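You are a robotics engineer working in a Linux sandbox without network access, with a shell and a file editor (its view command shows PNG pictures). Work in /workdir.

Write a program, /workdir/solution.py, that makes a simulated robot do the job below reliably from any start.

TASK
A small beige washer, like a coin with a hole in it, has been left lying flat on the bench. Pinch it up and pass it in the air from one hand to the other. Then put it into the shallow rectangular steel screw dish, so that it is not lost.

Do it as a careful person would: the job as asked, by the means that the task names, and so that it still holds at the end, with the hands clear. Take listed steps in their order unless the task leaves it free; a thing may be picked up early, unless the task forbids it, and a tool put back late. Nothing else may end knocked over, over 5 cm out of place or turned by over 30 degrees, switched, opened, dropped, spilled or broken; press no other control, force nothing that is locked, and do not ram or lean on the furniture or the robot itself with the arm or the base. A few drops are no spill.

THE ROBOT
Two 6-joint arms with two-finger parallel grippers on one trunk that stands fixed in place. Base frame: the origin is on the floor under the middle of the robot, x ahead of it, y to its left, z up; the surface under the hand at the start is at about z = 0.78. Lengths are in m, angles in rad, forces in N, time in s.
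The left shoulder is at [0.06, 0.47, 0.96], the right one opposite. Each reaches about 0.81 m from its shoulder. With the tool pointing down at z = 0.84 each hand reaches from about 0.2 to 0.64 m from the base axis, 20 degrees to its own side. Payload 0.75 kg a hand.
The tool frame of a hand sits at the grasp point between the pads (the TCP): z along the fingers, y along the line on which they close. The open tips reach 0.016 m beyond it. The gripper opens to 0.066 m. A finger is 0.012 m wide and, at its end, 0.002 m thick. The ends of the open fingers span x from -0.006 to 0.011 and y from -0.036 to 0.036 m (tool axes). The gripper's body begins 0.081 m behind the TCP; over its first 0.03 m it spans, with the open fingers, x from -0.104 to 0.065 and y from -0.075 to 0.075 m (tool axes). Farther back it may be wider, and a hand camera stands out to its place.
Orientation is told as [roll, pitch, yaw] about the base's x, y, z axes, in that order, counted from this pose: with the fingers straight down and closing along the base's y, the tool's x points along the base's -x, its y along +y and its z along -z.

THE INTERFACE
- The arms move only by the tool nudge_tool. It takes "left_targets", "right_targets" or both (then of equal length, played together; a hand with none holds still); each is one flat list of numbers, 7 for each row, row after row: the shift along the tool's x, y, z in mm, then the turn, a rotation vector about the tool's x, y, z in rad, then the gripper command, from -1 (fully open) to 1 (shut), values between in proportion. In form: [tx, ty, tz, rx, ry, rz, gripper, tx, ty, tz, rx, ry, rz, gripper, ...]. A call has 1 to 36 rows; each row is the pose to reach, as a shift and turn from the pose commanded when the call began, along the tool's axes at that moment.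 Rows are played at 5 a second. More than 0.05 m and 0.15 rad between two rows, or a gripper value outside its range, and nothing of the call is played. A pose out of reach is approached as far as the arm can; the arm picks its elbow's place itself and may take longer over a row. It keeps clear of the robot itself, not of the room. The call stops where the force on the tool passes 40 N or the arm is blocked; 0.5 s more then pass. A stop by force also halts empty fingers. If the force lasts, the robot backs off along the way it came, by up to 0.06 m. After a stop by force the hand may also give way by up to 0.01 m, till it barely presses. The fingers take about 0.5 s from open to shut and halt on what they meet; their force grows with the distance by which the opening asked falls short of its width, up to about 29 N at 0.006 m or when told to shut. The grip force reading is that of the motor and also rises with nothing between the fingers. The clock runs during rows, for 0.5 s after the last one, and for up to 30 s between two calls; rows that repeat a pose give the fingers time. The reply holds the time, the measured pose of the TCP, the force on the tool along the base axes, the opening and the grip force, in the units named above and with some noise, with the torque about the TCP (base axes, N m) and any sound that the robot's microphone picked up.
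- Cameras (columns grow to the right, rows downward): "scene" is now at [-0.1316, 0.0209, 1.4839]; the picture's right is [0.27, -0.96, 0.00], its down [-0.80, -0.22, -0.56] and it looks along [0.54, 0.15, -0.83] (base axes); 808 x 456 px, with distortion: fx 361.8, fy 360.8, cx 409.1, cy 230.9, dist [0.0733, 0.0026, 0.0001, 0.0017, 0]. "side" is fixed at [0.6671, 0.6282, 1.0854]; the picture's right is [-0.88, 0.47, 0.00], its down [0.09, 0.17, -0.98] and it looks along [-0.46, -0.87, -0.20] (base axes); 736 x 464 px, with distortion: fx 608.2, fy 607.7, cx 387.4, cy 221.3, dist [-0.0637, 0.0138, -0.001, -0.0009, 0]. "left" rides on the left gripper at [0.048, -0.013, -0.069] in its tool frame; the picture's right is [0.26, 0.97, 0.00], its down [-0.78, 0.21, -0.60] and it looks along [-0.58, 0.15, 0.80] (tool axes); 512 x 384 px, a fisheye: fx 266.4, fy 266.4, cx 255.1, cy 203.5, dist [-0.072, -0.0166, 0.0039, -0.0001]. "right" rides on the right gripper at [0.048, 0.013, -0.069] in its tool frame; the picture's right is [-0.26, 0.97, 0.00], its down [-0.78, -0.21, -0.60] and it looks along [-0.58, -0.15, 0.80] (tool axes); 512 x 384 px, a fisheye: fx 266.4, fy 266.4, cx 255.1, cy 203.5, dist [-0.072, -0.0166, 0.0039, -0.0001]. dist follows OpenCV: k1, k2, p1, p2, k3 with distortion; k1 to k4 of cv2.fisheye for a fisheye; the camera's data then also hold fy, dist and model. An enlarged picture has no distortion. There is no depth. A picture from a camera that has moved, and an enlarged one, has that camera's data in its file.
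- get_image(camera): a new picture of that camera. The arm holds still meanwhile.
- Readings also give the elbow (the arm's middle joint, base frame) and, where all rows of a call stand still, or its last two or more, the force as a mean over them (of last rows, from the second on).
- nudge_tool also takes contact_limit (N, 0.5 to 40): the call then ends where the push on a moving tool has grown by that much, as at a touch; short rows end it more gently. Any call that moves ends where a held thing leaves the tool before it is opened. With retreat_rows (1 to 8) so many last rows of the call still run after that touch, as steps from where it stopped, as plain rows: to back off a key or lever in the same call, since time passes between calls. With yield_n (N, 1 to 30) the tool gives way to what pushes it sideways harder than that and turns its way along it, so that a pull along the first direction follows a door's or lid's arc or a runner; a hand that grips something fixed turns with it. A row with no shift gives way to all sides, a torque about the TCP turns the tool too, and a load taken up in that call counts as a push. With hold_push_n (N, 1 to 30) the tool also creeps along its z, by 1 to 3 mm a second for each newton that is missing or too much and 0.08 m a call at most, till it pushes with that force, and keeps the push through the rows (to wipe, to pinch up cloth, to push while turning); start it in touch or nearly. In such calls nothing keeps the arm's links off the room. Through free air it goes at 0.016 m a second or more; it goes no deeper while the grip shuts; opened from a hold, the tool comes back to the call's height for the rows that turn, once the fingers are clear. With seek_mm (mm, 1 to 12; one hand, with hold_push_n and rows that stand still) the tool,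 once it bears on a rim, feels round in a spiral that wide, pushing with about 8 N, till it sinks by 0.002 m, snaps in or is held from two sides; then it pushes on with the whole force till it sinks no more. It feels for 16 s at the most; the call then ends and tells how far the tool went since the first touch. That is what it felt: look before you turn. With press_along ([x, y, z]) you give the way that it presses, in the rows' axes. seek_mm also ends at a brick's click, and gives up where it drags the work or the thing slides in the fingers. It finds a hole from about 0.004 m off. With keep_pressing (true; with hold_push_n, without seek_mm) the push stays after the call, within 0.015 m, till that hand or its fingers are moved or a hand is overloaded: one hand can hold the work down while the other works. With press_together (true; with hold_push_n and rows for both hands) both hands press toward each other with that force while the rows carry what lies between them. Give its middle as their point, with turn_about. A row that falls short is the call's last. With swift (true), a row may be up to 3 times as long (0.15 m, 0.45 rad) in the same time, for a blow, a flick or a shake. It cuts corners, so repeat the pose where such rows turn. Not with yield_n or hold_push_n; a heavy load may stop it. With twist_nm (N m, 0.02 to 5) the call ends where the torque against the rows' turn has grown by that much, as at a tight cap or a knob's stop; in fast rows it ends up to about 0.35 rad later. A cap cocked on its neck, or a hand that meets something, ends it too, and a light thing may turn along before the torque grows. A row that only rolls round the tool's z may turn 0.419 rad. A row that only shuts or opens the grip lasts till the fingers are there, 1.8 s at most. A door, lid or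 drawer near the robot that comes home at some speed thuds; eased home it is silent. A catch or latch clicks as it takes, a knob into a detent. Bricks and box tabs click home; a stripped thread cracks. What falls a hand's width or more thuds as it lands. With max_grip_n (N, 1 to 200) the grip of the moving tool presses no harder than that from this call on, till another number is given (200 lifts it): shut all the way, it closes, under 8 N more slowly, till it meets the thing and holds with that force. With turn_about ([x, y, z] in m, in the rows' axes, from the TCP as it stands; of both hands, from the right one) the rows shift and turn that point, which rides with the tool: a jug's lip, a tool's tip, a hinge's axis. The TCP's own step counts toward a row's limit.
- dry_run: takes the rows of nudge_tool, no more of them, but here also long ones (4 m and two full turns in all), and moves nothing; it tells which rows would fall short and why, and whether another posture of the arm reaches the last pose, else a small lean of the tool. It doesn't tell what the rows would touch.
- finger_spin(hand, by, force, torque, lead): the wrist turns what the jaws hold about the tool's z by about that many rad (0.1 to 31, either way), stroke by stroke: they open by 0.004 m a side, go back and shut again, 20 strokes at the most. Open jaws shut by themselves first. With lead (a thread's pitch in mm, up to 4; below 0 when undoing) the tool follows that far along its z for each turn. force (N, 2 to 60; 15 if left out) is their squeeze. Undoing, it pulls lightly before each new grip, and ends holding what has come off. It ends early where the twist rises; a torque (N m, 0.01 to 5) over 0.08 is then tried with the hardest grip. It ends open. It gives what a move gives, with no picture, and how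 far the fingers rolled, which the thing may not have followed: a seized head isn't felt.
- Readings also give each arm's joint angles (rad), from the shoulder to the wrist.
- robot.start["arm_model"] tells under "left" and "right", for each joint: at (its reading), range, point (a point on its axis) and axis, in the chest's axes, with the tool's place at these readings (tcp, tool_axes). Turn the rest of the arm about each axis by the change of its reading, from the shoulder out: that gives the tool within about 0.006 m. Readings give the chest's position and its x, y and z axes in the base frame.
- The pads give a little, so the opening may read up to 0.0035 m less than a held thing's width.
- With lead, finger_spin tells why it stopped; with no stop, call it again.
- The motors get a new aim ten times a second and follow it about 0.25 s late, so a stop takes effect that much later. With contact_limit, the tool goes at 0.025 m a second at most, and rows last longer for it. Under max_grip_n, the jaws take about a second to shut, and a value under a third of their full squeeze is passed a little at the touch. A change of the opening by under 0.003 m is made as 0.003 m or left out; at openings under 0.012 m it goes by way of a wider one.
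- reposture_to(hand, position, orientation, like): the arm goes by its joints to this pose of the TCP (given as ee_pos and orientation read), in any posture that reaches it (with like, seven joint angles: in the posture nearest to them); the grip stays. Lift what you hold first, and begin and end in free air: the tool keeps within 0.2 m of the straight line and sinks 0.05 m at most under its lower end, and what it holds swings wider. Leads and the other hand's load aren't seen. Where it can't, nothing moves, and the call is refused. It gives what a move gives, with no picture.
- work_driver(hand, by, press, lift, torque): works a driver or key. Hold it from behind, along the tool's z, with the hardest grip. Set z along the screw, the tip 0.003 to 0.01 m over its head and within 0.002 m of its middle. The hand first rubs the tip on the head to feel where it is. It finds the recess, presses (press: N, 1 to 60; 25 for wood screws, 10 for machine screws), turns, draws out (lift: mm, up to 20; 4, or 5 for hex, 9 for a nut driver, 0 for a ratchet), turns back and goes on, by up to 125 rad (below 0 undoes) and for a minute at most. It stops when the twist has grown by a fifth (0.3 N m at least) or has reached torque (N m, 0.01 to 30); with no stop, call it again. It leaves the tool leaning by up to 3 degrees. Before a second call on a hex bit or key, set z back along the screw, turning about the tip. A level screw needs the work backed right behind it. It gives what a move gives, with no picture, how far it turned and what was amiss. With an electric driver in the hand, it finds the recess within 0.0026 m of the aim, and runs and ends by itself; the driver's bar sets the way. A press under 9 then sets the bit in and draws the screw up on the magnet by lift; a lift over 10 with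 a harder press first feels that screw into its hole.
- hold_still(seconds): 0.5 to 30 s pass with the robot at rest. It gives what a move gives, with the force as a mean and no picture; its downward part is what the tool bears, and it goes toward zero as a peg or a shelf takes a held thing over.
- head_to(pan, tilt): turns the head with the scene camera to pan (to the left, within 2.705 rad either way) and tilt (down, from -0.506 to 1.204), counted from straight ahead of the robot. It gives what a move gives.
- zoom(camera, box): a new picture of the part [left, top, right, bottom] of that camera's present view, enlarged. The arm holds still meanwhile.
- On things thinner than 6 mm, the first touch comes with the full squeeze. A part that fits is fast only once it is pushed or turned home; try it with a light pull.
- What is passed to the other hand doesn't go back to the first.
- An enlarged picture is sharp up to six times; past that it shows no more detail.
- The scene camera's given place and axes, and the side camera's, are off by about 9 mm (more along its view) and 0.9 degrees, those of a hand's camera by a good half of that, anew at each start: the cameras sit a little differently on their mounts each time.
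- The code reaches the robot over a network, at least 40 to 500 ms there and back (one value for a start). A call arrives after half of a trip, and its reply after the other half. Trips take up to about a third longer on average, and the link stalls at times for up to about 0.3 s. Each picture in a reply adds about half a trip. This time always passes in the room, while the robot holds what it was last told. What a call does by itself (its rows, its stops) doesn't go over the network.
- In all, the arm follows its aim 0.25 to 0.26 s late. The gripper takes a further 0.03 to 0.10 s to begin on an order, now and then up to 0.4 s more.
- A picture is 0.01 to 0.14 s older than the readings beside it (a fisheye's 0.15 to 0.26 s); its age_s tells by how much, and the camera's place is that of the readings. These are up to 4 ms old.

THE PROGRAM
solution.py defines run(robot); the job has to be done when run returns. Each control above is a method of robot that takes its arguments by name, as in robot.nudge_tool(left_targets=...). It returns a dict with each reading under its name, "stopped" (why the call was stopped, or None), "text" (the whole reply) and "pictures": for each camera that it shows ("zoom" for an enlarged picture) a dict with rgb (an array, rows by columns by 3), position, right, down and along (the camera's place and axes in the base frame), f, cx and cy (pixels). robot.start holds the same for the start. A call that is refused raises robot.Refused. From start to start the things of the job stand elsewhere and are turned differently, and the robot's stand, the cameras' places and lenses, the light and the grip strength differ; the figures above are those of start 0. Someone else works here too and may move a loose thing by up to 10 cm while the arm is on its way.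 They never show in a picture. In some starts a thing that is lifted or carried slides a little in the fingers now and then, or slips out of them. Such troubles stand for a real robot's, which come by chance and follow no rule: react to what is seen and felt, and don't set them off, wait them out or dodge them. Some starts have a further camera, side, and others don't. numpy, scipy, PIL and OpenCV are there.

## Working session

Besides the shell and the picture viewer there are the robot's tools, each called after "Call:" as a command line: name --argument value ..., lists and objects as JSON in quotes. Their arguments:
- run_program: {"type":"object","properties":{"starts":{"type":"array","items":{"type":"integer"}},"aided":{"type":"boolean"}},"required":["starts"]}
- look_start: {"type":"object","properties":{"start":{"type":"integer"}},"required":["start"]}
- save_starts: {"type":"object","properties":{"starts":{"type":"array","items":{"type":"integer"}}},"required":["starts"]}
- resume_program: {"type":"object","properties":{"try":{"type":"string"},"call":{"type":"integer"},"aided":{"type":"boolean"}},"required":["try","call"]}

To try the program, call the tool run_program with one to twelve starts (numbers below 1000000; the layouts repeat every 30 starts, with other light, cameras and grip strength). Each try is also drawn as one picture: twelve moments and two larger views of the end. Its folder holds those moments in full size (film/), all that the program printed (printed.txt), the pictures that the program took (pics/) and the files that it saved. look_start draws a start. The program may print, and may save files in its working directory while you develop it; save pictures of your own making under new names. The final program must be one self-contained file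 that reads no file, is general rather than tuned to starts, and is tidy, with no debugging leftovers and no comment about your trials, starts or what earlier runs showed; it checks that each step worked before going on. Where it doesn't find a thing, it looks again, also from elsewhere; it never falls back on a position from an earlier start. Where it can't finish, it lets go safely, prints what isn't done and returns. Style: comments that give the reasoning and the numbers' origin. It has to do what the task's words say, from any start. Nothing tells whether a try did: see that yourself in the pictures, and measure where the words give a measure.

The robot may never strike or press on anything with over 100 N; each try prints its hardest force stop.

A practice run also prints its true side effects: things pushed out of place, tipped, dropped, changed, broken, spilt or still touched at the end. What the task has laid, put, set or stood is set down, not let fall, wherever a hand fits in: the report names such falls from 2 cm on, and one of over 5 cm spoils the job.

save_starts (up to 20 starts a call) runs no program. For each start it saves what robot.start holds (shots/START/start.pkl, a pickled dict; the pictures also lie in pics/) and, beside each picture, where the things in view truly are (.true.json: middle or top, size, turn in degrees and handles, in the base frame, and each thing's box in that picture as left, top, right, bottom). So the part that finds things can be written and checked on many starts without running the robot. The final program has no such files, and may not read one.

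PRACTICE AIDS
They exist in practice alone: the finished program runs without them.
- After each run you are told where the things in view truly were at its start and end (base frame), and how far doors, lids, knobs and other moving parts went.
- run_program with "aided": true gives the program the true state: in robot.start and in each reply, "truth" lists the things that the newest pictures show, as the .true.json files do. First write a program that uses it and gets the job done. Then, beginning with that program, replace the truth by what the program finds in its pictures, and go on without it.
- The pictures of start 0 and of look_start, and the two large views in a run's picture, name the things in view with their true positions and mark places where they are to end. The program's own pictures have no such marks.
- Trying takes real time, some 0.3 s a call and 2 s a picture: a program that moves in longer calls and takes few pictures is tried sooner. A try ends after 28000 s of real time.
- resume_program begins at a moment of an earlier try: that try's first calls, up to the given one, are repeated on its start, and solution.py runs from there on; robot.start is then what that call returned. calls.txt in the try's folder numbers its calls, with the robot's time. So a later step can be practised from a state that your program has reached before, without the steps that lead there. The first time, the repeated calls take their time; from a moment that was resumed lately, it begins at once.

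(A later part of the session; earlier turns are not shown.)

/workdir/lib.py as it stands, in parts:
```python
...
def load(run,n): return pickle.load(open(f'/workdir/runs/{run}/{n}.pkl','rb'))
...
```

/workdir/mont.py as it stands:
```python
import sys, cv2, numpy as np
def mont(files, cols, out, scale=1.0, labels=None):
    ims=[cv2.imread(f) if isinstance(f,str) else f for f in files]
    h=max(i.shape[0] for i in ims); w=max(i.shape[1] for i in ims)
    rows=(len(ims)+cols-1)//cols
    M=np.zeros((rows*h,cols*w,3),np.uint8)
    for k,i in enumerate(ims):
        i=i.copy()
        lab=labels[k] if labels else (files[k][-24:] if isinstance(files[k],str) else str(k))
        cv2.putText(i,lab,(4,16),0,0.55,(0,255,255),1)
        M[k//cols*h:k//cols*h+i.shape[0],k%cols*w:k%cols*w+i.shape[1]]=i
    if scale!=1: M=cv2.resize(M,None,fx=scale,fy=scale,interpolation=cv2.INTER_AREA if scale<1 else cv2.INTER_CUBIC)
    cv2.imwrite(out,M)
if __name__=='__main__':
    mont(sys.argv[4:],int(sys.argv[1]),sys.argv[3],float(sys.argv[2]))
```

```bash
cd /workdir && grep -v "fit \|guess" runs/039_start130/dbg.txt | sed 's/array//g' | cut -c1-230 | sed -n 1,30p; python3 - <<'E'
from lib import *
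L=load('039_start130','log')
for i,(n,_,k,o) in enumerate(L[:26],1):
    if n=='nudge_tool':
        h='left' if 'left_targets' in k else 'right'
        print(i,h,len(k[h+'_targets'])//7,o['clock'],o[h+'_ee_pos'],o[h+'_joint angles'],o[h+'_wrist_force'],o[h+'_elbow'])
E
cat > solution.py <<'E'
def run(robot):
    print(robot.start['text'][:1500])
    for c in ('right', 'scene', 'side'):
        try: robot.get_image(camera=c)
        except robot.Refused: pass
E
```

```text
[1]   move left err mrad [ -3.857 -25.93    0.222  -0.     -0.319  -1.003] tip [-1.68   3.025  6.457] F [8.7, -6.4, 4.7]
[2]   move right err mrad [ -4.639 -23.679   2.336   0.     -0.068  -3.86 ] tip [-2.39  -2.419  5.271] F [8.3, 8.6, 5.4]
[5]    new []
[5] survey [(1.6436686580885038, ([0.47 , 0.051, 0.78 ]), True), (0.5618465381430957, ([0.677, 0.097, 0.78 ]), False), (0.5247567656917066, ([ 0.531, -0.002,  0.78 ]), False)] 0.8789 [547.5  40.5 794. ] 91
[5] plans [(12.832615646212735, 'left', ([105.,  10.])), (5.83573673236031, 'right', ([ 45., -30.]))]
[5]   travel left [0.0, 0.1, 0.2, 0.3, 0.5] ends 0 0 [0.955 0.527 1.042 0.001 1.573 0.954]
[6]   move left err mrad [ 4.957  1.436  1.6   -0.    -7.389  5.767] tip [-0.824 -2.134 -1.211] F [-10.2, 15.6, -2.7]
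[8]  mount left (([-0.093, -2.367, -5.418]), ([  1.031,  -9.556, 102.37 ]))
[10]  mount left (([-0.34 , -2.148, -5.942]), ([  1.06 ,  -9.627, 102.912]))
[10]   travel left [0.0, 0.1, 0.2, 0.3, 0.5] ends 0 0 [ 0.73  -0.335  1.783  0.001  1.695  0.729]
[11]   move left err mrad [  1.306 -14.924   2.323   1.339  -2.364   0.997] tip [-1.736  0.725  3.077] F [7.3, -8.5, 4.9]
[11]   travel right [0.0, 0.1, 0.2, 0.3, 0.5] ends 0 0 [0.955 0.527 1.042 0.001 1.573 0.954]
[12]   move right err mrad [  0.211  -4.622   3.113  -3.817 -10.44    1.368] tip [1.461 0.824 1.377] F [-11.7, -18.2, -4.9]
[14]  mount right None
[14]   travel right [0.0, 0.1, 0.2, 0.3, 0.5] ends 0 0 [1.067 0.931 0.306 0.001 1.905 1.066]
[15]   move right err mrad [ -0.228  33.184 -45.165   2.325  33.599  -4.895] tip [-1.098 -1.3   -5.765] F [-4.9, -9.7, -0.5]
[17]  mount right (([-6.378,  3.114,  1.006]), ([  5.087, -15.812,  95.918]))
[19]  mount right (([-6.087,  3.051,  0.479]), ([  5.103, -15.944,  96.395]))
[20]   travel right [0.0, 0.1, 0.2, 0.3, 0.5] ends 0 0 [ 0.936  0.674  1.177 -0.107  0.776  0.207]
[21]   move right err mrad [  1.539  19.26  -14.835  -5.172  15.133  -2.699] tip [-0.095 -0.272 -7.724] F [14.4, 21.3, -2.5]
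[22]    seen (([  7.004,  19.962, 112.951]), ([-25.651,  -0.915, -51.225]), ([-9.622, 17.736,  8.041])) (62, 85)
[22]    tilt 2.316 80.15
[23]   move right err mrad [-0.429 -7.24   4.36   0.811 -3.959  1.831] tip [0.248 0.23  3.418] F [-11.5, -17.7, 2.3]
[24]    seen (([15.425, -1.909, 71.494]), ([-28.828,   0.41 , -49.513]), ([ 1.913, -0.801,  0.235])) (72, 95)
[24]    tilt 2.394 87.84
[25]   move right err mrad [-0.127 -0.987 -0.746 -5.722  0.833  3.2  ] tip [ 0.828 -0.294  0.976] F [-13.0, -16.9, 3.6]
[26]    seen None (2, 4)
[26] SETBACK the washer is no longer where it was
[27]   move right err mrad [-0.     3.61   1.022  1.939 -5.216  5.368] tip [-0.03   0.534 -2.298] F [0.7, 1.3, -7.7]
[27]   travel right [0.0, 0.1, 0.2, 0.3, 0.5] ends 0 0 [ 0.75  -0.356  1.801 -0.027  1.666  0.747]
1 left 8 2.2 [0.248, 0.3033, 1.1065] [0.726, -0.361, 0.0, 1.784, 0.0, 1.695, 0.728] [8.7, -6.4, 4.7] [0.022, 0.5029, 1.262]
2 right 11 5.0 [0.2474, -0.3027, 1.1053] [0.724, -0.36, 0.0, 1.785, 0.005, 1.695, 0.724] [8.3, 8.6, 5.4] [0.0229, -0.5029, 1.2621]
6 left 11 12.6 [0.3491, 0.0579, 0.9888] [0.96, 0.529, 0.0, 1.044, -0.002, 1.566, 0.96] [-10.2, 15.6, -2.7] [0.176, 0.3041, 1.1891]
7 left 3 14.0 [0.3501, 0.0567, 0.9894] [0.96, 0.532, 0.0, 1.037, -0.002, 1.566, 0.96] [-10.2, 13.9, -4.6] [0.177, 0.3029, 1.1879]
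9 left 3 16.4 [0.3505, 0.056, 0.9887] [0.96, 0.536, 0.0, 1.031, -0.003, 1.569, 0.96] [-12.1, 16.5, -4.8] [0.1769, 0.3019, 1.1869]
11 left 10 20.7 [0.2481, 0.3009, 1.1031] [0.731, -0.351, 0.0, 1.785, 0.002, 1.693, 0.73] [7.3, -8.5, 4.9] [0.025, 0.5009, 1.2622]
12 right 11 23.9 [0.3513, -0.0593, 0.9914] [0.955, 0.522, 0.0, 1.045, -0.003, 1.562, 0.955] [-11.7, -18.2, -4.9] [0.1759, -0.3061, 1.1899]
13 right 3 25.3 [0.3521, -0.0583, 0.9912] [0.956, 0.527, 0.0, 1.037, -0.003, 1.566, 0.955] [-11.1, -17.6, -6.3] [0.1771, -0.3049, 1.189]
15 right 5 28.6 [0.3291, 0.019, 0.9842] [1.066, 0.963, 0.0, 0.26, 0.003, 1.939, 1.061] [-4.9, -9.7, -0.5] [0.195, -0.225, 1.082]
16 right 3 29.8 [0.3295, 0.0196, 0.9861] [1.066, 0.97, 0.0, 0.243, 0.003, 1.946, 1.061] [-2.3, -6.5, 1.5] [0.1961, -0.2241, 1.0801]
18 right 3 32.2 [0.3283, 0.0205, 0.9898] [1.07, 0.949, 0.0, 0.271, 0.003, 1.927, 1.068] [-6.4, -10.6, -1.4] [0.1941, -0.2261, 1.0861]
20 right 3 34.7 [0.3283, 0.0206, 0.9898] [1.07, 0.949, 0.0, 0.269, 0.003, 1.927, 1.068] [-5.2, -9.2, -1.0] [0.1941, -0.2261, 1.0861]
21 right 11 38.0 [0.4399, 0.0211, 0.8935] [0.939, 0.693, 0.0, 1.162, -0.112, 0.791, 0.204] [14.4, 21.3, -2.5] [0.2, -0.2781, 1.1531]
23 right 4 41.2 [0.4425, 0.0499, 0.8588] [0.963, 0.796, 0.0, 1.115, -0.141, 0.674, 0.267] [-11.5, -17.7, 2.3] [0.2059, -0.2599, 1.1268]
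25 right 4 43.2 [0.4619, 0.0674, 0.8282] [0.956, 0.93, 0.0, 0.976, -0.155, 0.648, 0.267] [-13.0, -16.9, 3.6] [0.2189, -0.2441, 1.0921]
```

Call:
resume_program --try "037_start130" --call 21

```text
start 130: the program ran to its end; ended at 35 s after 3 calls; force stops 1, the hardest at 40 N; side effects: none; picture: runs/040_start130/film.png
truly, at the start (base frame, m): washer middle [0.464, 0.06, 0.781], turned 10.0 degrees; screw dish top [0.54, 0.05, 0.783], turned -90.0 degrees; fan rotor middle [0.447, -0.21, 0.885], turned to -0.0 degrees (shut 0.0, open 360.0); fume fan middle [0.45, -0.21, 0.867], turned -90.0 degrees; fume fan switch middle [0.409, -0.165, 0.802], turned to -12.0 degrees (shut -12.0, open 12.0); scorched fuse middle [0.371, -0.08, 0.783], turned -60.0 degrees; battery middle [0.35, -0.012, 0.787], turned 5.0 degrees; fume fan plug middle [0.49, -0.353, 0.88], turned 180.0 degrees; black test lead middle [0.399, 0.239, 0.789]; battery middle [0.35, 0.062, 0.787], turned -10.0 degrees; fume fan cord middle [0.479, -0.32, 0.802]; red test lead middle [0.367, 0.369, 0.793]; black meter plug middle [0.388, 0.408, 0.812], turned -84.0 degrees; red meter plug middle [0.401, 0.409, 0.812], turned -84.0 degrees; bench power supply switch middle [0.614, -0.174, 0.814], turned to -12.0 degrees (shut -12.0, open 12.0); voltage dial middle [0.606, -0.228, 0.813], turned to 0.0 degrees (shut 0.0, open 270.0)
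truly, at the end (base frame, m): washer middle [0.464, 0.06, 0.781], turned 10.0 degrees; screw dish top [0.54, 0.05, 0.783], turned -90.0 degrees; battery middle [0.35, 0.062, 0.787], turned -10.0 degrees; battery middle [0.35, -0.012, 0.787], turned 5.0 degrees; scorched fuse middle [0.371, -0.08, 0.783], turned -60.0 degrees; screw dish middle [0.54, 0.05, 0.787], turned -90.0 degrees; fan rotor middle [0.447, -0.21, 0.885], turned to -0.0 degrees (shut 0.0, open 360.0); fume fan switch middle [0.409, -0.165, 0.802], turned to -12.0 degrees (shut -12.0, open 12.0); black test lead middle [0.399, 0.239, 0.789]; fume fan middle [0.45, -0.21, 0.867], turned -90.0 degrees; black meter plug middle [0.388, 0.408, 0.812], turned -84.0 degrees; red test lead middle [0.367, 0.369, 0.793]; red meter plug middle [0.401, 0.409, 0.812], turned -84.0 degrees; bench power supply switch middle [0.614, -0.174, 0.814], turned to -12.0 degrees (shut -12.0, open 12.0); soldering iron cord middle [0.673, -0.031, 0.785]; multimeter dial middle [0.431, 0.438, 0.81], turned to 0.0 degrees (shut 0.0, open 324.0)
truly, parts that move: fan rotor turns from 0 (shut) to 360 (open) degrees: -0 at the start, -0 to -0 on the way, -0 at the end; fume fan switch turns from -12 (shut) to 12 (open) degrees: -12 at the start, -12 to -12 on the way, -12 at the end; bench power supply switch turns from -12 (shut) to 12 (open) degrees: -12 at the start, -12 to -12 on the way, -12 at the end; voltage dial turns from 0 (shut) to 270 (open) degrees: 0 at the start, 0 to 0 on the way, 0 at the end; multimeter dial turns from 0 (shut) to 324 (open) degrees: 0 at the start, 0 to 0 on the way, 0 at the end
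clock: 34.7
left_ee_pos: [0.2472, 0.303, 1.1029]
left_orientation: [-0.009, -0.007, -0.002]
left_wrist_force: [0.0, -0.7, 1.0]
left_torque: [0.09, 0.14, 0.0]
left_opening: 0.0311
left_gripper_force: 0.0
left_joint angles: [0.726, -0.354, 0.0, 1.789, 0.003, 1.696, 0.724]
left_elbow: [0.024, 0.5019, 1.262]
right_ee_pos: [0.3633, 0.0313, 0.9444]
right_orientation: [0.012, -0.063, 0.197]
right_wrist_force: [-9.4, -17.3, -14.9]
right_torque: [-0.27, -0.01, -0.01]
right_opening: 0.0311
right_gripper_force: 0.1
right_joint angles: [1.04, 1.134, 0.0, 0.056, -0.04, 1.901, 0.827]
right_elbow: [0.2098, -0.214, 1.033]
right joints allow a turn about the tool's z of: [2.094, -3.84]
chest position: [-0.0002, 0.0001, 0.9599]
chest axes: [[1.0, 0.0, 0.0], [0.0, 1.0, 0.0], [0.0, 0.0, 1.0]]
head pan, tilt: [-0.002, 0.949]
stops so far: 1, the hardest at 40 N
stopped in row 5 (right hand): the force on the tool passed its limit at 40 N (the readings are from after the stop); the commanded pose is now the measured one
```

```bash
cd /workdir && ls && wc -l src/* && cat src/00_doc* && cat src/70_job*
```

```text
a1.py
a10.py
a11.py
a2.py
a3.py
a4.py
a5.py
a6.py
a7.py
a8.py
a9.py
brief.sh
build.sh
camX.pkl
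dev.py
dishes.pkl
e1.py
e2.py
e3.py
e4.py
e5.py
e6.py
e7.py
e8.py
e9.py
ed.py
final_v7.py
final_v8.py
jobs.pkl
kin.py
ld.py
lib.py
m1.py
mk_surveys.py
mont.py
pics
plan_slope.py
runs
scen.py
scen2.py
scen3.py
scen4.py
scen5.py
sheet.png
sheet.py
sheet2.py
shots
show.py
showdish.py
showstand.py
solution.py
src
src_v1
src_v2
src_v3
src_v4
src_v5
src_v6
src_v7
src_v8
start0
summ.py
surveys.pkl
t1.py
t_106.py
t_blob.py
t_col.py
t_col2.py
t_col3.py
t_col4.py
t_col5.py
t_col6.py
t_conf.py
t_dish.py
t_dish2.py
t_dish3.py
t_edge0.py
t_edge1.py
t_edge2.py
t_env.py
t_fit.py
t_glare.py
t_glare2.py
t_kin.py
t_meet.py
t_meet2.py
t_meet3.py
t_meet4.py
t_mir.py
t_near.py
t_neg.py
t_obs.py
t_pick.py
t_plan.py
t_right.py
t_ring.py
t_skew.py
t_slip.py
t_slip2.py
t_st.py
t_st2.py
t_st3.py
t_st4.py
t_st5.py
t_st6.py
t_st7.py
t_st8.py
t_st9.py
t_surv.py
t_tips.py
t_wall.py
tr.py
unused.py
v
vis0.py
xlib.py
    9 src/00_doc.py
  191 src/10_base.py
   74 src/20_tips.py
  214 src/30_washer.py
  125 src/40_dish.py
  274 src/50_hand.py
  192 src/60_plan.py
  505 src/70_job.py
 1584 total
"""Pinches the washer off the bench, passes it to the other hand in the air and lays it in the dish.

The fingertips are millimetres and degrees from where they are read, and the washer is 18 mm
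across, so the readings alone won't do. The head only tells roughly where things are. Each
hand's camera is then located against its own fingertips, and every last approach (to the
washer, to the other hand, to the dish) is steered by what that camera sees.

Lengths are in m, angles in rad, and places in the base frame unless said otherwise.
"""

# --------------------------------------------------------------------------
# The job
# --------------------------------------------------------------------------

class Job:
    """Each step checks its result and raises Setback if it's wrong; `run` then goes on from what is so."""

    ATTEMPTS = 15
    MOST_HANDICAP = 7.0   # with more, a hand is within about 20 mm of the end of its reach at the dish

    def __init__(self, robot):
        self.robot = robot
        readings = dict(robot.start)
        left, right = self.hands = [Hand(robot, readings, name) for name in SIDE]
        left.partner, right.partner = right, left
        self.obstacles = self.dish = self.first_overview = None
        self.washer = None    # where it lies: the middle of its underside
        self.normal = UP      # of its face there
        self.holed = True     # whether the face toward its hand shows the hole; None if it isn't flat
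        self.held = None      # in the holding hand's tool frame: that face's middle and normal
        self.taker = None     # the hand that it has been passed to
        self.laid = False     # whether that hand has let go of it on the dish's floor
        self.misses = []      # failed tries to pick it up since the last good pinch: place, if it stood, yaw
        self.meetings = []    # where the hands have tried to meet since then
        self.lay_yaws = []    # and at which yaws the hand has tried to lay it down

    def holder(self):
        return next((hand for hand in self.hands if hand.holds_washer()), None)

    def travel(self, hand, goal, pace=25 * MM):
        travel(hand, goal, self.obstacles, pace)

    def park(self, hand):
        """Takes a hand up and aside, out of the head's view and the other hand's way."""
        goal = hand.posture(np.array([0.25, 0.3 * SIDE[hand.name], 1.1]), FINGERS_DOWN)
        if self.obstacles is None:   # nothing is known yet, so it rises first
            hand.move(hand.within_limits(lifted(hand.joints(), 0.2)), goal, pace=40 * MM)
        elif np.abs(goal - hand.joints()).max() > 0.1:
            self.travel(hand, goal, pace=40 * MM)

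    def clearing(self):
        """The freest spot of the bench just before the dish, and near the middle, where both hands reach."""
        spots = np.array([[self.dish.middle[0] - before, y, BENCH_Z]
                          for before, y in product((0.08, 0.09, 0.1), np.arange(-0.08, 0.09, 0.02))])
        low, tall = self.obstacles.gaps(spots)
        room = np.min([low, self.dish.outside(spots), 0.3 * tall], 0)   # no hand gets close to a tall thing
        return spots[np.argmax(room - 0.2 * np.abs(spots[:, 1]))]

    def calibrate(self, hand):
        """Measures a hand camera's mount, over different parts of the bench till that works."""
        for x, y in ((0.35, 0.06), (0.33, -0.02), (0.29, 0.12), (0.39, 0.12)):
            if hand.mount is None:
                self.travel(hand, hand.posture(np.array([x, y * SIDE[hand.name], 0.99]), FINGERS_DOWN), 40 * MM)
                hand.measure_mount()
        if hand.mount is None:
            raise Setback(f"the {hand.name} camera doesn't make out its fingertips")

    # ---- Finding things ----

    def head_view(self):
        """The part of the bench that's in reach, enlarged: about 1 mm a pixel."""
        self.robot.head_to(pan=0.0, tilt=0.95)
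        whole = View(self.robot.get_image(camera="scene")["pictures"]["scene"])
        corners = np.array([[1, 1, 0], [1, -1, 0], [-0.8, 0.9, 0], [-0.8, -0.9, 0]]) * np.r_[SEARCH_HALF_SIZE, 0]
        return View(zoom(self.robot, "scene", whole, SEARCH_MIDDLE + corners))

    def hand_views(self):
        """Views of the bench from the hands, which see behind what hides a thing from the head."""
        for hand in self.hands:
            for x, y in ((0.44, 0.03), (0.5, 0.2), (0.3, 0.16)):
                spot = np.array([x, y * SIDE[hand.name], BENCH_Z + 30 * MM])
                reach = choose_reach(hand, spot, self.obstacles)[1]
                with suppress(Setback):
                    self.calibrate(hand)
                    hand.set_opening(TAKING_OPENING)
                    self.travel(hand, reach and reach.posture(hand, spot, FIRST_LOOK), 40 * MM)
                    yield hand.look()
            self.park(hand)

    def failed_yaws(self, place, holed):
        """The yaws of the failed tries at a place, on a lying washer or on a standing one."""
        return [yaw for spot, standing, yaw in self.misses
                if np.linalg.norm((spot - place)[:2]) < 15 * MM and standing == (holed is None)]

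    def survey(self):
        """Finds the dish, the washer and the obstacles, with empty hands. Returns whether it lies in the dish."""
        for hand in self.hands:
            self.park(hand)
        overview = self.head_view()
        case('survey')  #dbg
        self.first_overview = self.first_overview or overview
        dishes, washers, in_dish = [], [], False
        for view in chain([overview], self.hand_views()):
            dish, lying = find_dish(view, SEARCH_MIDDLE + DISH_HEIGHT * UP, 0.26), washer_candidates(view)
            dishes.append(dish)
            washers += lying
            # Stains and loops of lead score up to 0.65 and a lying washer over 0.75. If something
            # new is there that doesn't look like one, the washer has fallen and stands on its rim.
            if view is overview:
                washers += zip((0.78, 0.7, 0.62), newcomers(self.first_overview, view, dish), [None] * 3)
            in_dish |= dish.match > 0.55 and any(score > 0.75 and dish.holds(place) for score, place, _ in lying)
            # A sighting counts less for each miss there.
            scores = [score * 0.8 ** len(self.failed_yaws(place, holed)) for score, place, holed in washers]
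            score, self.washer, self.holed = washers[np.argmax(scores)]
            self.dish = max(dishes, key=lambda dish: dish.match)
            dbg('survey', sorted(washers, key=lambda w: -w[0])[:3], self.dish.match, self.dish.middle * 1e3, np.degrees(self.dish.angle))  #dbg
            self.obstacles = Obstacles(overview, self.dish, self.washer)
            if self.dish.match > 0.55 and max(scores) > 0.75:
                break
        if self.dish.match < 0.45 or score < 0.5:
            raise Setback(f"the {'washer' if score < 0.5 else 'dish'} isn't to be seen")
        return in_dish

    def sight_washer(self, hand, doubt):
        """Measures the lying washer from a hand. Its face is level as a rule, which shows the hand's true tilt."""
        found = hand.measure_washer(self.washer + WASHER_THICKNESS * self.normal, self.normal, doubt, self.holed)
        if found is None:
            raise Setback("the washer is no longer where it was")
        (position, axes), read_axes = hand.pose(), hand.read_pose()[1]
        face, normal = (found[0] - position) @ axes, found[1] @ axes
        skew = turn_between(normal, UP @ read_axes)
        tilt = np.degrees(np.linalg.norm(rotvec_of(skew)))
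        hand.skew = skew if tilt < 7 else np.eye(3)
        # More than the readings may be off by means that it's propped up; a lead does so by 20 degrees.
        # But a face mirrored about the line of sight looks the same, and that one may be upright.
        sight = unit(hand.mount[0] - face)
        mirrored = read_axes @ (2 * (normal @ sight) * sight - normal)
        dbg('   tilt', tilt, np.degrees(np.arccos(mirrored[2])))  #dbg
        if tilt > 30 or tilt > 10 and abs(mirrored[2]) < np.sin(np.radians(10)):
            raise Upright("the washer doesn't lie flat")
        axes = hand.pose()[1]
        self.washer, self.normal = position + axes @ (face - WASHER_THICKNESS * normal), axes @ normal

    def sight_dish(self, hand):
        """Finds the dish from a hand that is high enough to see all of it."""
        view = hand.look()
        case('dish', view.position, view.axes, self.dish.middle, self.dish.angle)  #dbg
        dish = find_dish(view, np.r_[self.dish.middle[:2], BENCH_Z + DISH_HEIGHT], 0.14, 24 * MM)
        dbg('dish', dish.match, dish.middle * 1e3, np.degrees(dish.angle))  #dbg
        if dish.match < 0.47:
            self.relocate_dish(hand)
            raise Setback("the hand didn't see the dish where it was")
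        shift, self.dish = np.linalg.norm((dish.middle - self.dish.middle)[:2]), dish
        if shift > 35 * MM:   # so far off, the way to it has to be chosen anew
            raise Setback("the dish isn't where it was last seen")

    def confirm_dish(self, hand):
        """Makes sure, from lower down, that no one has moved the dish, and refines its place and height."""
        view = hand.look()
        case('dish2', view.position, view.axes, self.dish.middle, self.dish.angle)  #dbg
        middles = self.dish.middle + np.arange(-8, 9, 4)[:, None] * MM * UP
        same = match_dish(view, middles, 9 * MM, self.dish.angle + np.radians(np.arange(-6, 7, 2)))
        best = find_dish(view, self.dish.middle, 0.12)
        dbg('dish2', same.match, (same.middle - self.dish.middle) * 1e3, best.match, (best.middle - self.dish.middle) * 1e3)  #dbg
        if same.match < max(0.28, 0.85 * best.match):
            raise Setback("the dish has been moved")
        self.dish = same

    def relocate_dish(self, hand):
        """Finds the dish with the head again, once this hand is out of its view."""
        self.park(hand)
        dish = find_dish(self.head_view(), SEARCH_MIDDLE + DISH_HEIGHT * UP, 0.26)
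        if dish.match > 0.55:
            self.dish = dish

    # ---- Picking up ----

    def handicap(self, hand):
        """How much harder the dish is to reach for the other hand than for this one."""
        other, own = (min(choose_reach(each, self.dish.floor, self.obstacles)[0], 2 * TOUCHING)
                      for each in (hand.partner, hand))
        return other - own

    def choose_picker(self):
        """The hand that picks, and how. Before the pass, the other one should have the easier way to the dish."""
        failed = self.failed_yaws(self.washer, self.holed)
        if self.taker:
            cost, reach = choose_reach(self.taker, self.washer, self.obstacles, failed, pinching=True)
            if cost < 3 * TOUCHING:
                return self.taker, reach
        choices = []
        for hand in self.hands:
            cost, reach = choose_reach(hand, self.washer, self.obstacles, failed, pinching=True)
            if cost < 4 * TOUCHING:
                handicap = self.handicap(hand)
                choices.append((cost + handicap / 8 + TOUCHING * (handicap > self.MOST_HANDICAP), hand, reach))
        dbg('plans', [(c, h.name, r and np.degrees([r.yaw, r.lean])) for c, h, r in choices])  #dbg
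        if not choices:
            raise Setback("no hand can get at the washer")
        return min(choices, key=lambda choice: choice[0])[1:]

    def pick_up(self):
        """Pinches up the lying washer, or pushes a standing one over. A failed try is noted, not to be repeated."""
        seen_at, yaw = self.washer, np.nan
        try:
            hand, reach = self.choose_picker()
            yaw = reach.yaw
            self.calibrate(hand.partner)
            self.park(hand.partner)
            self.calibrate(hand)
            hand.skew, self.normal = np.eye(3), UP
            if self.holed is not None:
                with suppress(Upright):
                    self.approach(hand, reach)
                    self.land(hand, reach)
                    self.pinch(hand)
                    return
            self.tip_over(hand, reach, seen_at)
            raise Setback("the washer stood on its rim, and has been pushed over")
        except Setback:
            self.misses.append((seen_at, self.holed is None, yaw))
            raise

    def tip_over(self, hand, reach, seen_at):
        """Pushes a standing washer flat with the back of an opening finger, which meets its top first."""
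        def sight(doubt):
            middle = self.washer + WASHER_RADIUS * UP
            view = hand.look_closely(middle, WASHER_RADIUS + 6 * MM + doubt)
            case('standing', view.position, view.axes, middle, doubt)  #dbg
            found = find_standing(view, middle, doubt, bench)
            if found is None:
                raise Setback("the washer isn't seen standing on its rim")
            self.washer = found[0] - WASHER_RADIUS * UP
            return found[1]

        self.washer, bench = seen_at, None
        self.travel(hand, reach.posture(hand, self.washer, FIRST_LOOK))
        hand.set_opening(3 * MM)
        if self.dish.outside(seen_at) < WASHER_RADIUS:   # a close look then shows too little of the bench's colour
            bench = Plan(hand.look(), SEARCH_MIDDLE, np.eye(3), SEARCH_HALF_SIZE, 3 * MM)
        axis = sight(45 * MM)
        # The fingers close along its axis and come down 7 mm clear of it; it needs room to fall, too.
        yaws = np.arctan2(axis[1], axis[0]) + np.radians([65, 90, 115, 245, 270, 295])
        choices = []
        for aside in (19 * MM * axis, -19 * MM * axis):
            cost, reach = choose_reach(hand, seen_at + aside, self.obstacles, yaws=yaws)
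            choices.append((cost + shortfall(self.obstacles.room(seen_at - aside), 12 * MM, 3 * MM), reach, aside))
        _, reach, aside = min(choices, key=lambda choice: choice[0])
        self.travel(hand, reach and reach.posture(hand, self.washer + aside, 70 * MM))
        sight(30 * MM)
        hand.move(lifted(reach.posture(hand, self.washer + aside), 0.06))
        sight(10 * MM)
        hand.move(lifted(reach.posture(hand, self.washer + aside), 0.04))
        self.touch_down(hand)
        dbg('beside', (hand.pose()[0] + hand.pose()[1] @ reach.foot - self.washer) @ frame(UP, aside) * 1e3)  #dbg
        for width in (16, 28, 40):
            hand.set_opening(width * MM)

    def approach(self, hand, reach):
        """Comes down in three stages, each from a closer look, to about 20 mm above the washer."""
        hand.set_opening(PICKING_OPENING)
        self.travel(hand, reach.posture(hand, self.washer, FIRST_LOOK))
        self.sight_washer(hand, 45 * MM)
        hand.move(reach.posture(hand, self.washer, 55 * MM))
        self.sight_washer(hand, 10 * MM)
        hand.move(lifted(reach.posture(hand, self.washer), 0.035))
        self.sight_washer(hand, 8 * MM)

    def land(self, hand, reach):
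        """Sets the fingertips on the bench on either side of the washer."""
        for _ in range(5):
            # The last stretch is the shoulder's alone; the wrist makes up for what that would miss.
            for _ in range(4):
                landing = hand.steered(reach.foot, self.washer, [SHOULDER, ROLL, PITCH])
                off = [joint for joint in (ROLL, PITCH) if abs(landing - hand.joints())[joint] > 0.004]
                if not off:
                    break
                hand.trim(landing, off)
            # Aiming 6 mm below the bench presses the tips on it with a few newtons.
            hand.move(lifted(landing, -0.011), joints=[SHOULDER], pace=6 * MM, touching=True)
            self.sight_washer(hand, 5 * MM)
            position, axes = hand.pose()
            miss = (self.washer - position - axes @ reach.foot) @ frame(UP, axes[:, 0])
            dbg('landed miss', miss * 1e3, 'roll', np.degrees(axes[2, 1]), 'z', self.washer[2], 'lean', np.degrees(reach.lean))  #dbg
            # Within these bounds both pads meet the rim at its widest, over half of its thickness.
            if abs(miss[0]) < reach.slack and abs(miss[1]) < 3.5 * MM and -1.8 * MM < miss[2] < 5 * MM:
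                return
            hand.lift(0.03)
            self.sight_washer(hand, 6 * MM)
        raise Setback("the fingertips didn't come down beside the washer")

    def pinch(self, hand):
        """Shuts the fingers on the washer's rim and lifts it."""
        position, axes = hand.pose()
        # The fingers centre it between them.
        self.held = (self.washer + WASHER_THICKNESS * self.normal - position) @ axes * [1, 0, 1], self.normal @ axes
        hand.shut()
        if not hand.holds_washer():
            hand.set_opening(PICKING_OPENING)
            raise Setback("the fingers shut on nothing, or on more than the washer")
        self.laid, self.misses, self.meetings, self.lay_yaws = False, [], [], []
        hand.rise(60 * MM)
        dbg('lifted', hand.opening)  #dbg
        self.check_hold(hand)

    def check_hold(self, hand):
        """Makes sure that the washer is in the fingers, and measures where, in case it slid."""
        if not hand.holds_washer():
            raise Setback(f"the washer isn't in the {hand.name} hand")
        self.held = hand.measure_held(*self.held, self.holed) or self.held

    # ---- Passing ----

    def pass_over(self, giver, taker):
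        """The giver holds the washer out, and lets go only once the taker is found to have it."""
        clearing = self.clearing()
        posture, axes, meeting = choose_meeting(giver, taker, *self.held, clearing, self.obstacles, self.meetings)
        self.meetings.append(meeting)
        self.park(taker)
        way = way_down(giver, posture, clearing + 65 * MM * UP, self.obstacles)[::-1]
        self.travel(giver, way[0])
        giver.move(*way)
        self.check_hold(giver)
        position, giver_axes = giver.pose()
        normal = -giver_axes @ self.held[1]
        face = position + giver_axes @ self.held[0] + WASHER_THICKNESS * normal
        taker.skew = np.eye(3)
        taker.set_opening(TAKING_OPENING)
        face, normal = self.sight_offer(taker, face, normal, axes)
        try:
            held = self.take(taker, *self.line_up(taker, face, normal))
        except Setback:
            self.withdraw(taker)
            raise
        self.taker, self.held, self.holed = taker, held, not self.holed
        self.withdraw(giver)
        taker.move(*way_down(taker, taker.joints(), clearing + FIRST_LOOK * UP, self.obstacles))
        self.check_hold(taker)

    def sight_offer(self, taker, face, normal, axes):
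        """Finds the washer's free face from the stand-off; a finger may hide it, so from several places."""
        for aside in ([15, 0, 0], [35, 0, 0], [15, 25, 0], [15, -25, 0], [-10, 0, 0]):
            self.travel(taker, taker.posture(face - axes @ (TIP + np.array(aside) * MM + [0, 0, STAND_OFF]), axes))
            found = taker.measure_washer(face, normal, 50 * MM, not self.holed)
            if found:
                return found
        raise Setback("the taking hand doesn't see the washer")

    def line_up(self, taker, face, normal):
        """Brings the open fingers round the offered washer. Returns where that is."""
        def sight(doubt):
            found = taker.measure_washer(face, normal, doubt, not self.holed)
            if found is None:
                raise Setback("the taking hand has lost sight of the washer")
            return found

        for back in (50 * MM, 28 * MM, 12 * MM, -TAKING_DEPTH):
            axes = frame(-normal, taker.pose()[1][:, 0])
            taker.move(taker.posture(face - axes @ (TIP + [0, 0, back]), axes), pace=12 * MM)
            face, normal = sight(0.2 * back + 7 * MM)
        # For the last millimetres the waist sets the depth and the wrist the rest.
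        point, joints = TIP - [0, 0, TAKING_DEPTH], [WAIST, ROLL, PITCH]
        levers = taker.forward(taker.joints(), point)[2][:3].T
        for _ in range(7):
            position, axes = taker.pose()
            miss = (face - position) @ axes - point
            dbg('meeting miss', miss * 1e3)  #dbg
            # The soft joints give by this much without a strain on the grip.
            if np.all(np.abs(miss) < np.array([1.4, 1.8, 2.2]) * MM):
                return face, normal
            if np.linalg.norm(miss) > 10 * MM:   # a finger would soon touch the washer
                break
            goal = taker.steered(point, face, joints)
            off = np.abs(goal - taker.joints()) * np.linalg.norm(levers, axis=1) > 0.8 * MM
            taker.trim(goal, np.nonzero(off)[0], np.copysign(1, levers @ axes[:, 2]))   # run-ups from outside
            face, normal = sight(5 * MM)
        raise Setback("the hands didn't line up")

    def take(self, taker, face, normal):
        """Shuts the taking hand and checks its hold. Returns where the washer is in its tool frame."""
        position, axes = taker.pose()
        held = (face - position) @ axes * [1, 0, 1], normal @ axes
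        with suppress(Setback):   # what counts is whether it has the washer afterwards
            taker.shut()
        dbg('taken', taker.opening, taker.partner.opening)  #dbg
        if not taker.holds_washer():
            raise Setback("the taking hand didn't get hold of the washer")
        held = taker.measure_held(*held, not self.holed) or held
        # The pads have to cover the rim's whole thickness, or the other hand keeps it.
        aside, _, depth = TIP - held[0]
        if taker.partner.holds_washer() and (depth < WASHER_THICKNESS + MM or abs(aside) > TIP_HALF_WIDTH - MM):
            raise Setback("the taking hand has the washer too near to its fingers' edge")
        return held

    def withdraw(self, hand):
        """Opens a hand at the meeting, draws it back along its fingers and parks it."""
        position, axes = hand.pose()
        joints = [WAIST, SHOULDER, ELBOW]
        goal = hand.steered(TIP, position + axes @ (TIP - [0, 0, STAND_OFF]), joints)
        for _ in range(2):   # a stop, as when the washer slips, mustn't leave the fingers interlocked
            with suppress(Setback):
                hand.set_opening(TAKING_OPENING)
                hand.move(goal, joints=joints, pace=12 * MM)
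                break
        self.park(hand)

    # ---- Putting down ----

    def put_down(self, hand):
        """Lays the washer in the middle of the dish, or in its near part if that's a long reach."""
        for offset in (np.zeros(3), self.dish.toward(hand.pivots[SHOULDER])):
            cost, reach = choose_reach(hand, self.dish.floor + offset, self.obstacles, self.lay_yaws)
            if cost < 0.8 * TOUCHING:
                break
        if reach is None:
            raise Setback("the dish is out of reach")
        self.lay_yaws.append(reach.yaw)
        self.travel(hand, reach.posture(hand, self.dish.floor + offset, FIRST_LOOK))
        self.sight_dish(hand)
        self.check_hold(hand)
        # 0.05 rad up, the fingertips are about 15 mm above the rim.
        spot = self.dish.floor + offset
        hand.move(reach.posture(hand, spot, 60 * MM), lifted(reach.posture(hand, spot), 0.05))
        self.confirm_dish(hand)
        self.touch_down(hand)
        self.confirm_dish(hand)
        position, axes = hand.pose()
        foot = position + axes @ reach.foot
        dbg('down at', (foot - self.dish.floor) * 1e3, self.dish.outside(foot) * 1e3)  #dbg
        if self.dish.outside(foot) > -18 * MM or not hand.holds_washer():
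            raise Setback("the washer didn't come down well inside the dish")
        self.laid = True
        hand.set_opening(26 * MM)   # just clear of the washer, and of the rim
        hand.lift(0.1)
        self.confirm_dish(hand)
        found = hand.measure_washer(foot + WASHER_THICKNESS * UP, UP, 20 * MM, self.holed)
        dbg('in dish', found and ((found[0] - self.dish.floor) * 1e3, self.dish.outside(found[0]) * 1e3))  #dbg
        if found is None or not self.dish.holds(found[0]):
            raise Setback("the washer isn't seen in the dish")

    def touch_down(self, hand):
        """Lowers the fingertips in steps of about 8 mm till something bears them."""
        goal = hand.joints()
        for _ in range(14):
            goal = lifted(goal, -0.014)
            hand.move(goal, joints=[SHOULDER], pace=6 * MM, touching=True)
            excess = goal[SHOULDER] - hand.joints()[SHOULDER]
            if excess > 0.016:   # more than friction explains
                hand.play([lifted(hand.aim, excess)])   # so that they rest there without pressing
                return
        raise Setback("the fingertips met nothing on their way down")

    def put_back(self, hand):
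        """Sets the washer down on free bench."""
        spot = self.clearing()
        reach = choose_reach(hand, spot, self.obstacles)[1]
        self.park(hand.partner)
        self.travel(hand, reach and reach.posture(hand, spot, 60 * MM))
        self.touch_down(hand)
        hand.set_opening(PICKING_OPENING)

    # ---- The whole ----

    def attempt(self):
        """Does what is left of the job."""
        for hand in self.hands:
            if not hand.aim_known:
                hand.retake_aim()
        if self.holder() is None:
            in_dish = self.survey()
            # If it slipped into the dish, it's picked up again to be set down. But by the wall
            # the fingers may not get at it, and more tries would only shove the dish about.
            if in_dish and self.taker and (self.laid or len(self.misses) >= 2):
                return
            self.pick_up()
        holder = self.holder()
        if holder is not self.taker:
            # From the clearing either hand can pick it up, and with a fresh grip.
            if len(self.meetings) >= 3 or self.handicap(holder) > self.MOST_HANDICAP:
                self.put_back(holder)
                raise Setback("the washer was set down in the clearing, to be picked up anew")
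            self.pass_over(holder, holder.partner)
        self.park(self.taker.partner)
        self.put_down(self.taker)
        self.park(self.taker)

    def give_up(self):
        """Sets the washer down, if it's held, and takes the hands clear."""
        with suppress(Setback, self.robot.Refused):
            if self.holder():
                self.put_back(self.holder())
        for hand in self.hands:
            with suppress(Setback, self.robot.Refused):
                self.park(hand)

    def run(self):
        for _ in range(self.ATTEMPTS):
            try:
                self.attempt()
            except (Setback, self.robot.Refused) as setback:
                print(f"Setback: {setback}.")
                dbg('SETBACK', setback)  #dbg
            else:
                print("The washer was passed from hand to hand and lies in the dish.")
                if not self.laid:
                    print("Not done: setting it down. It slipped in, and couldn't be picked up again.")
                return
        self.give_up()
        print("Not done: the washer", "was passed, but isn't known to lie in the dish." if self.taker
              else "wasn't passed from hand to hand.")


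def run(robot):
    Job(robot).run()
```

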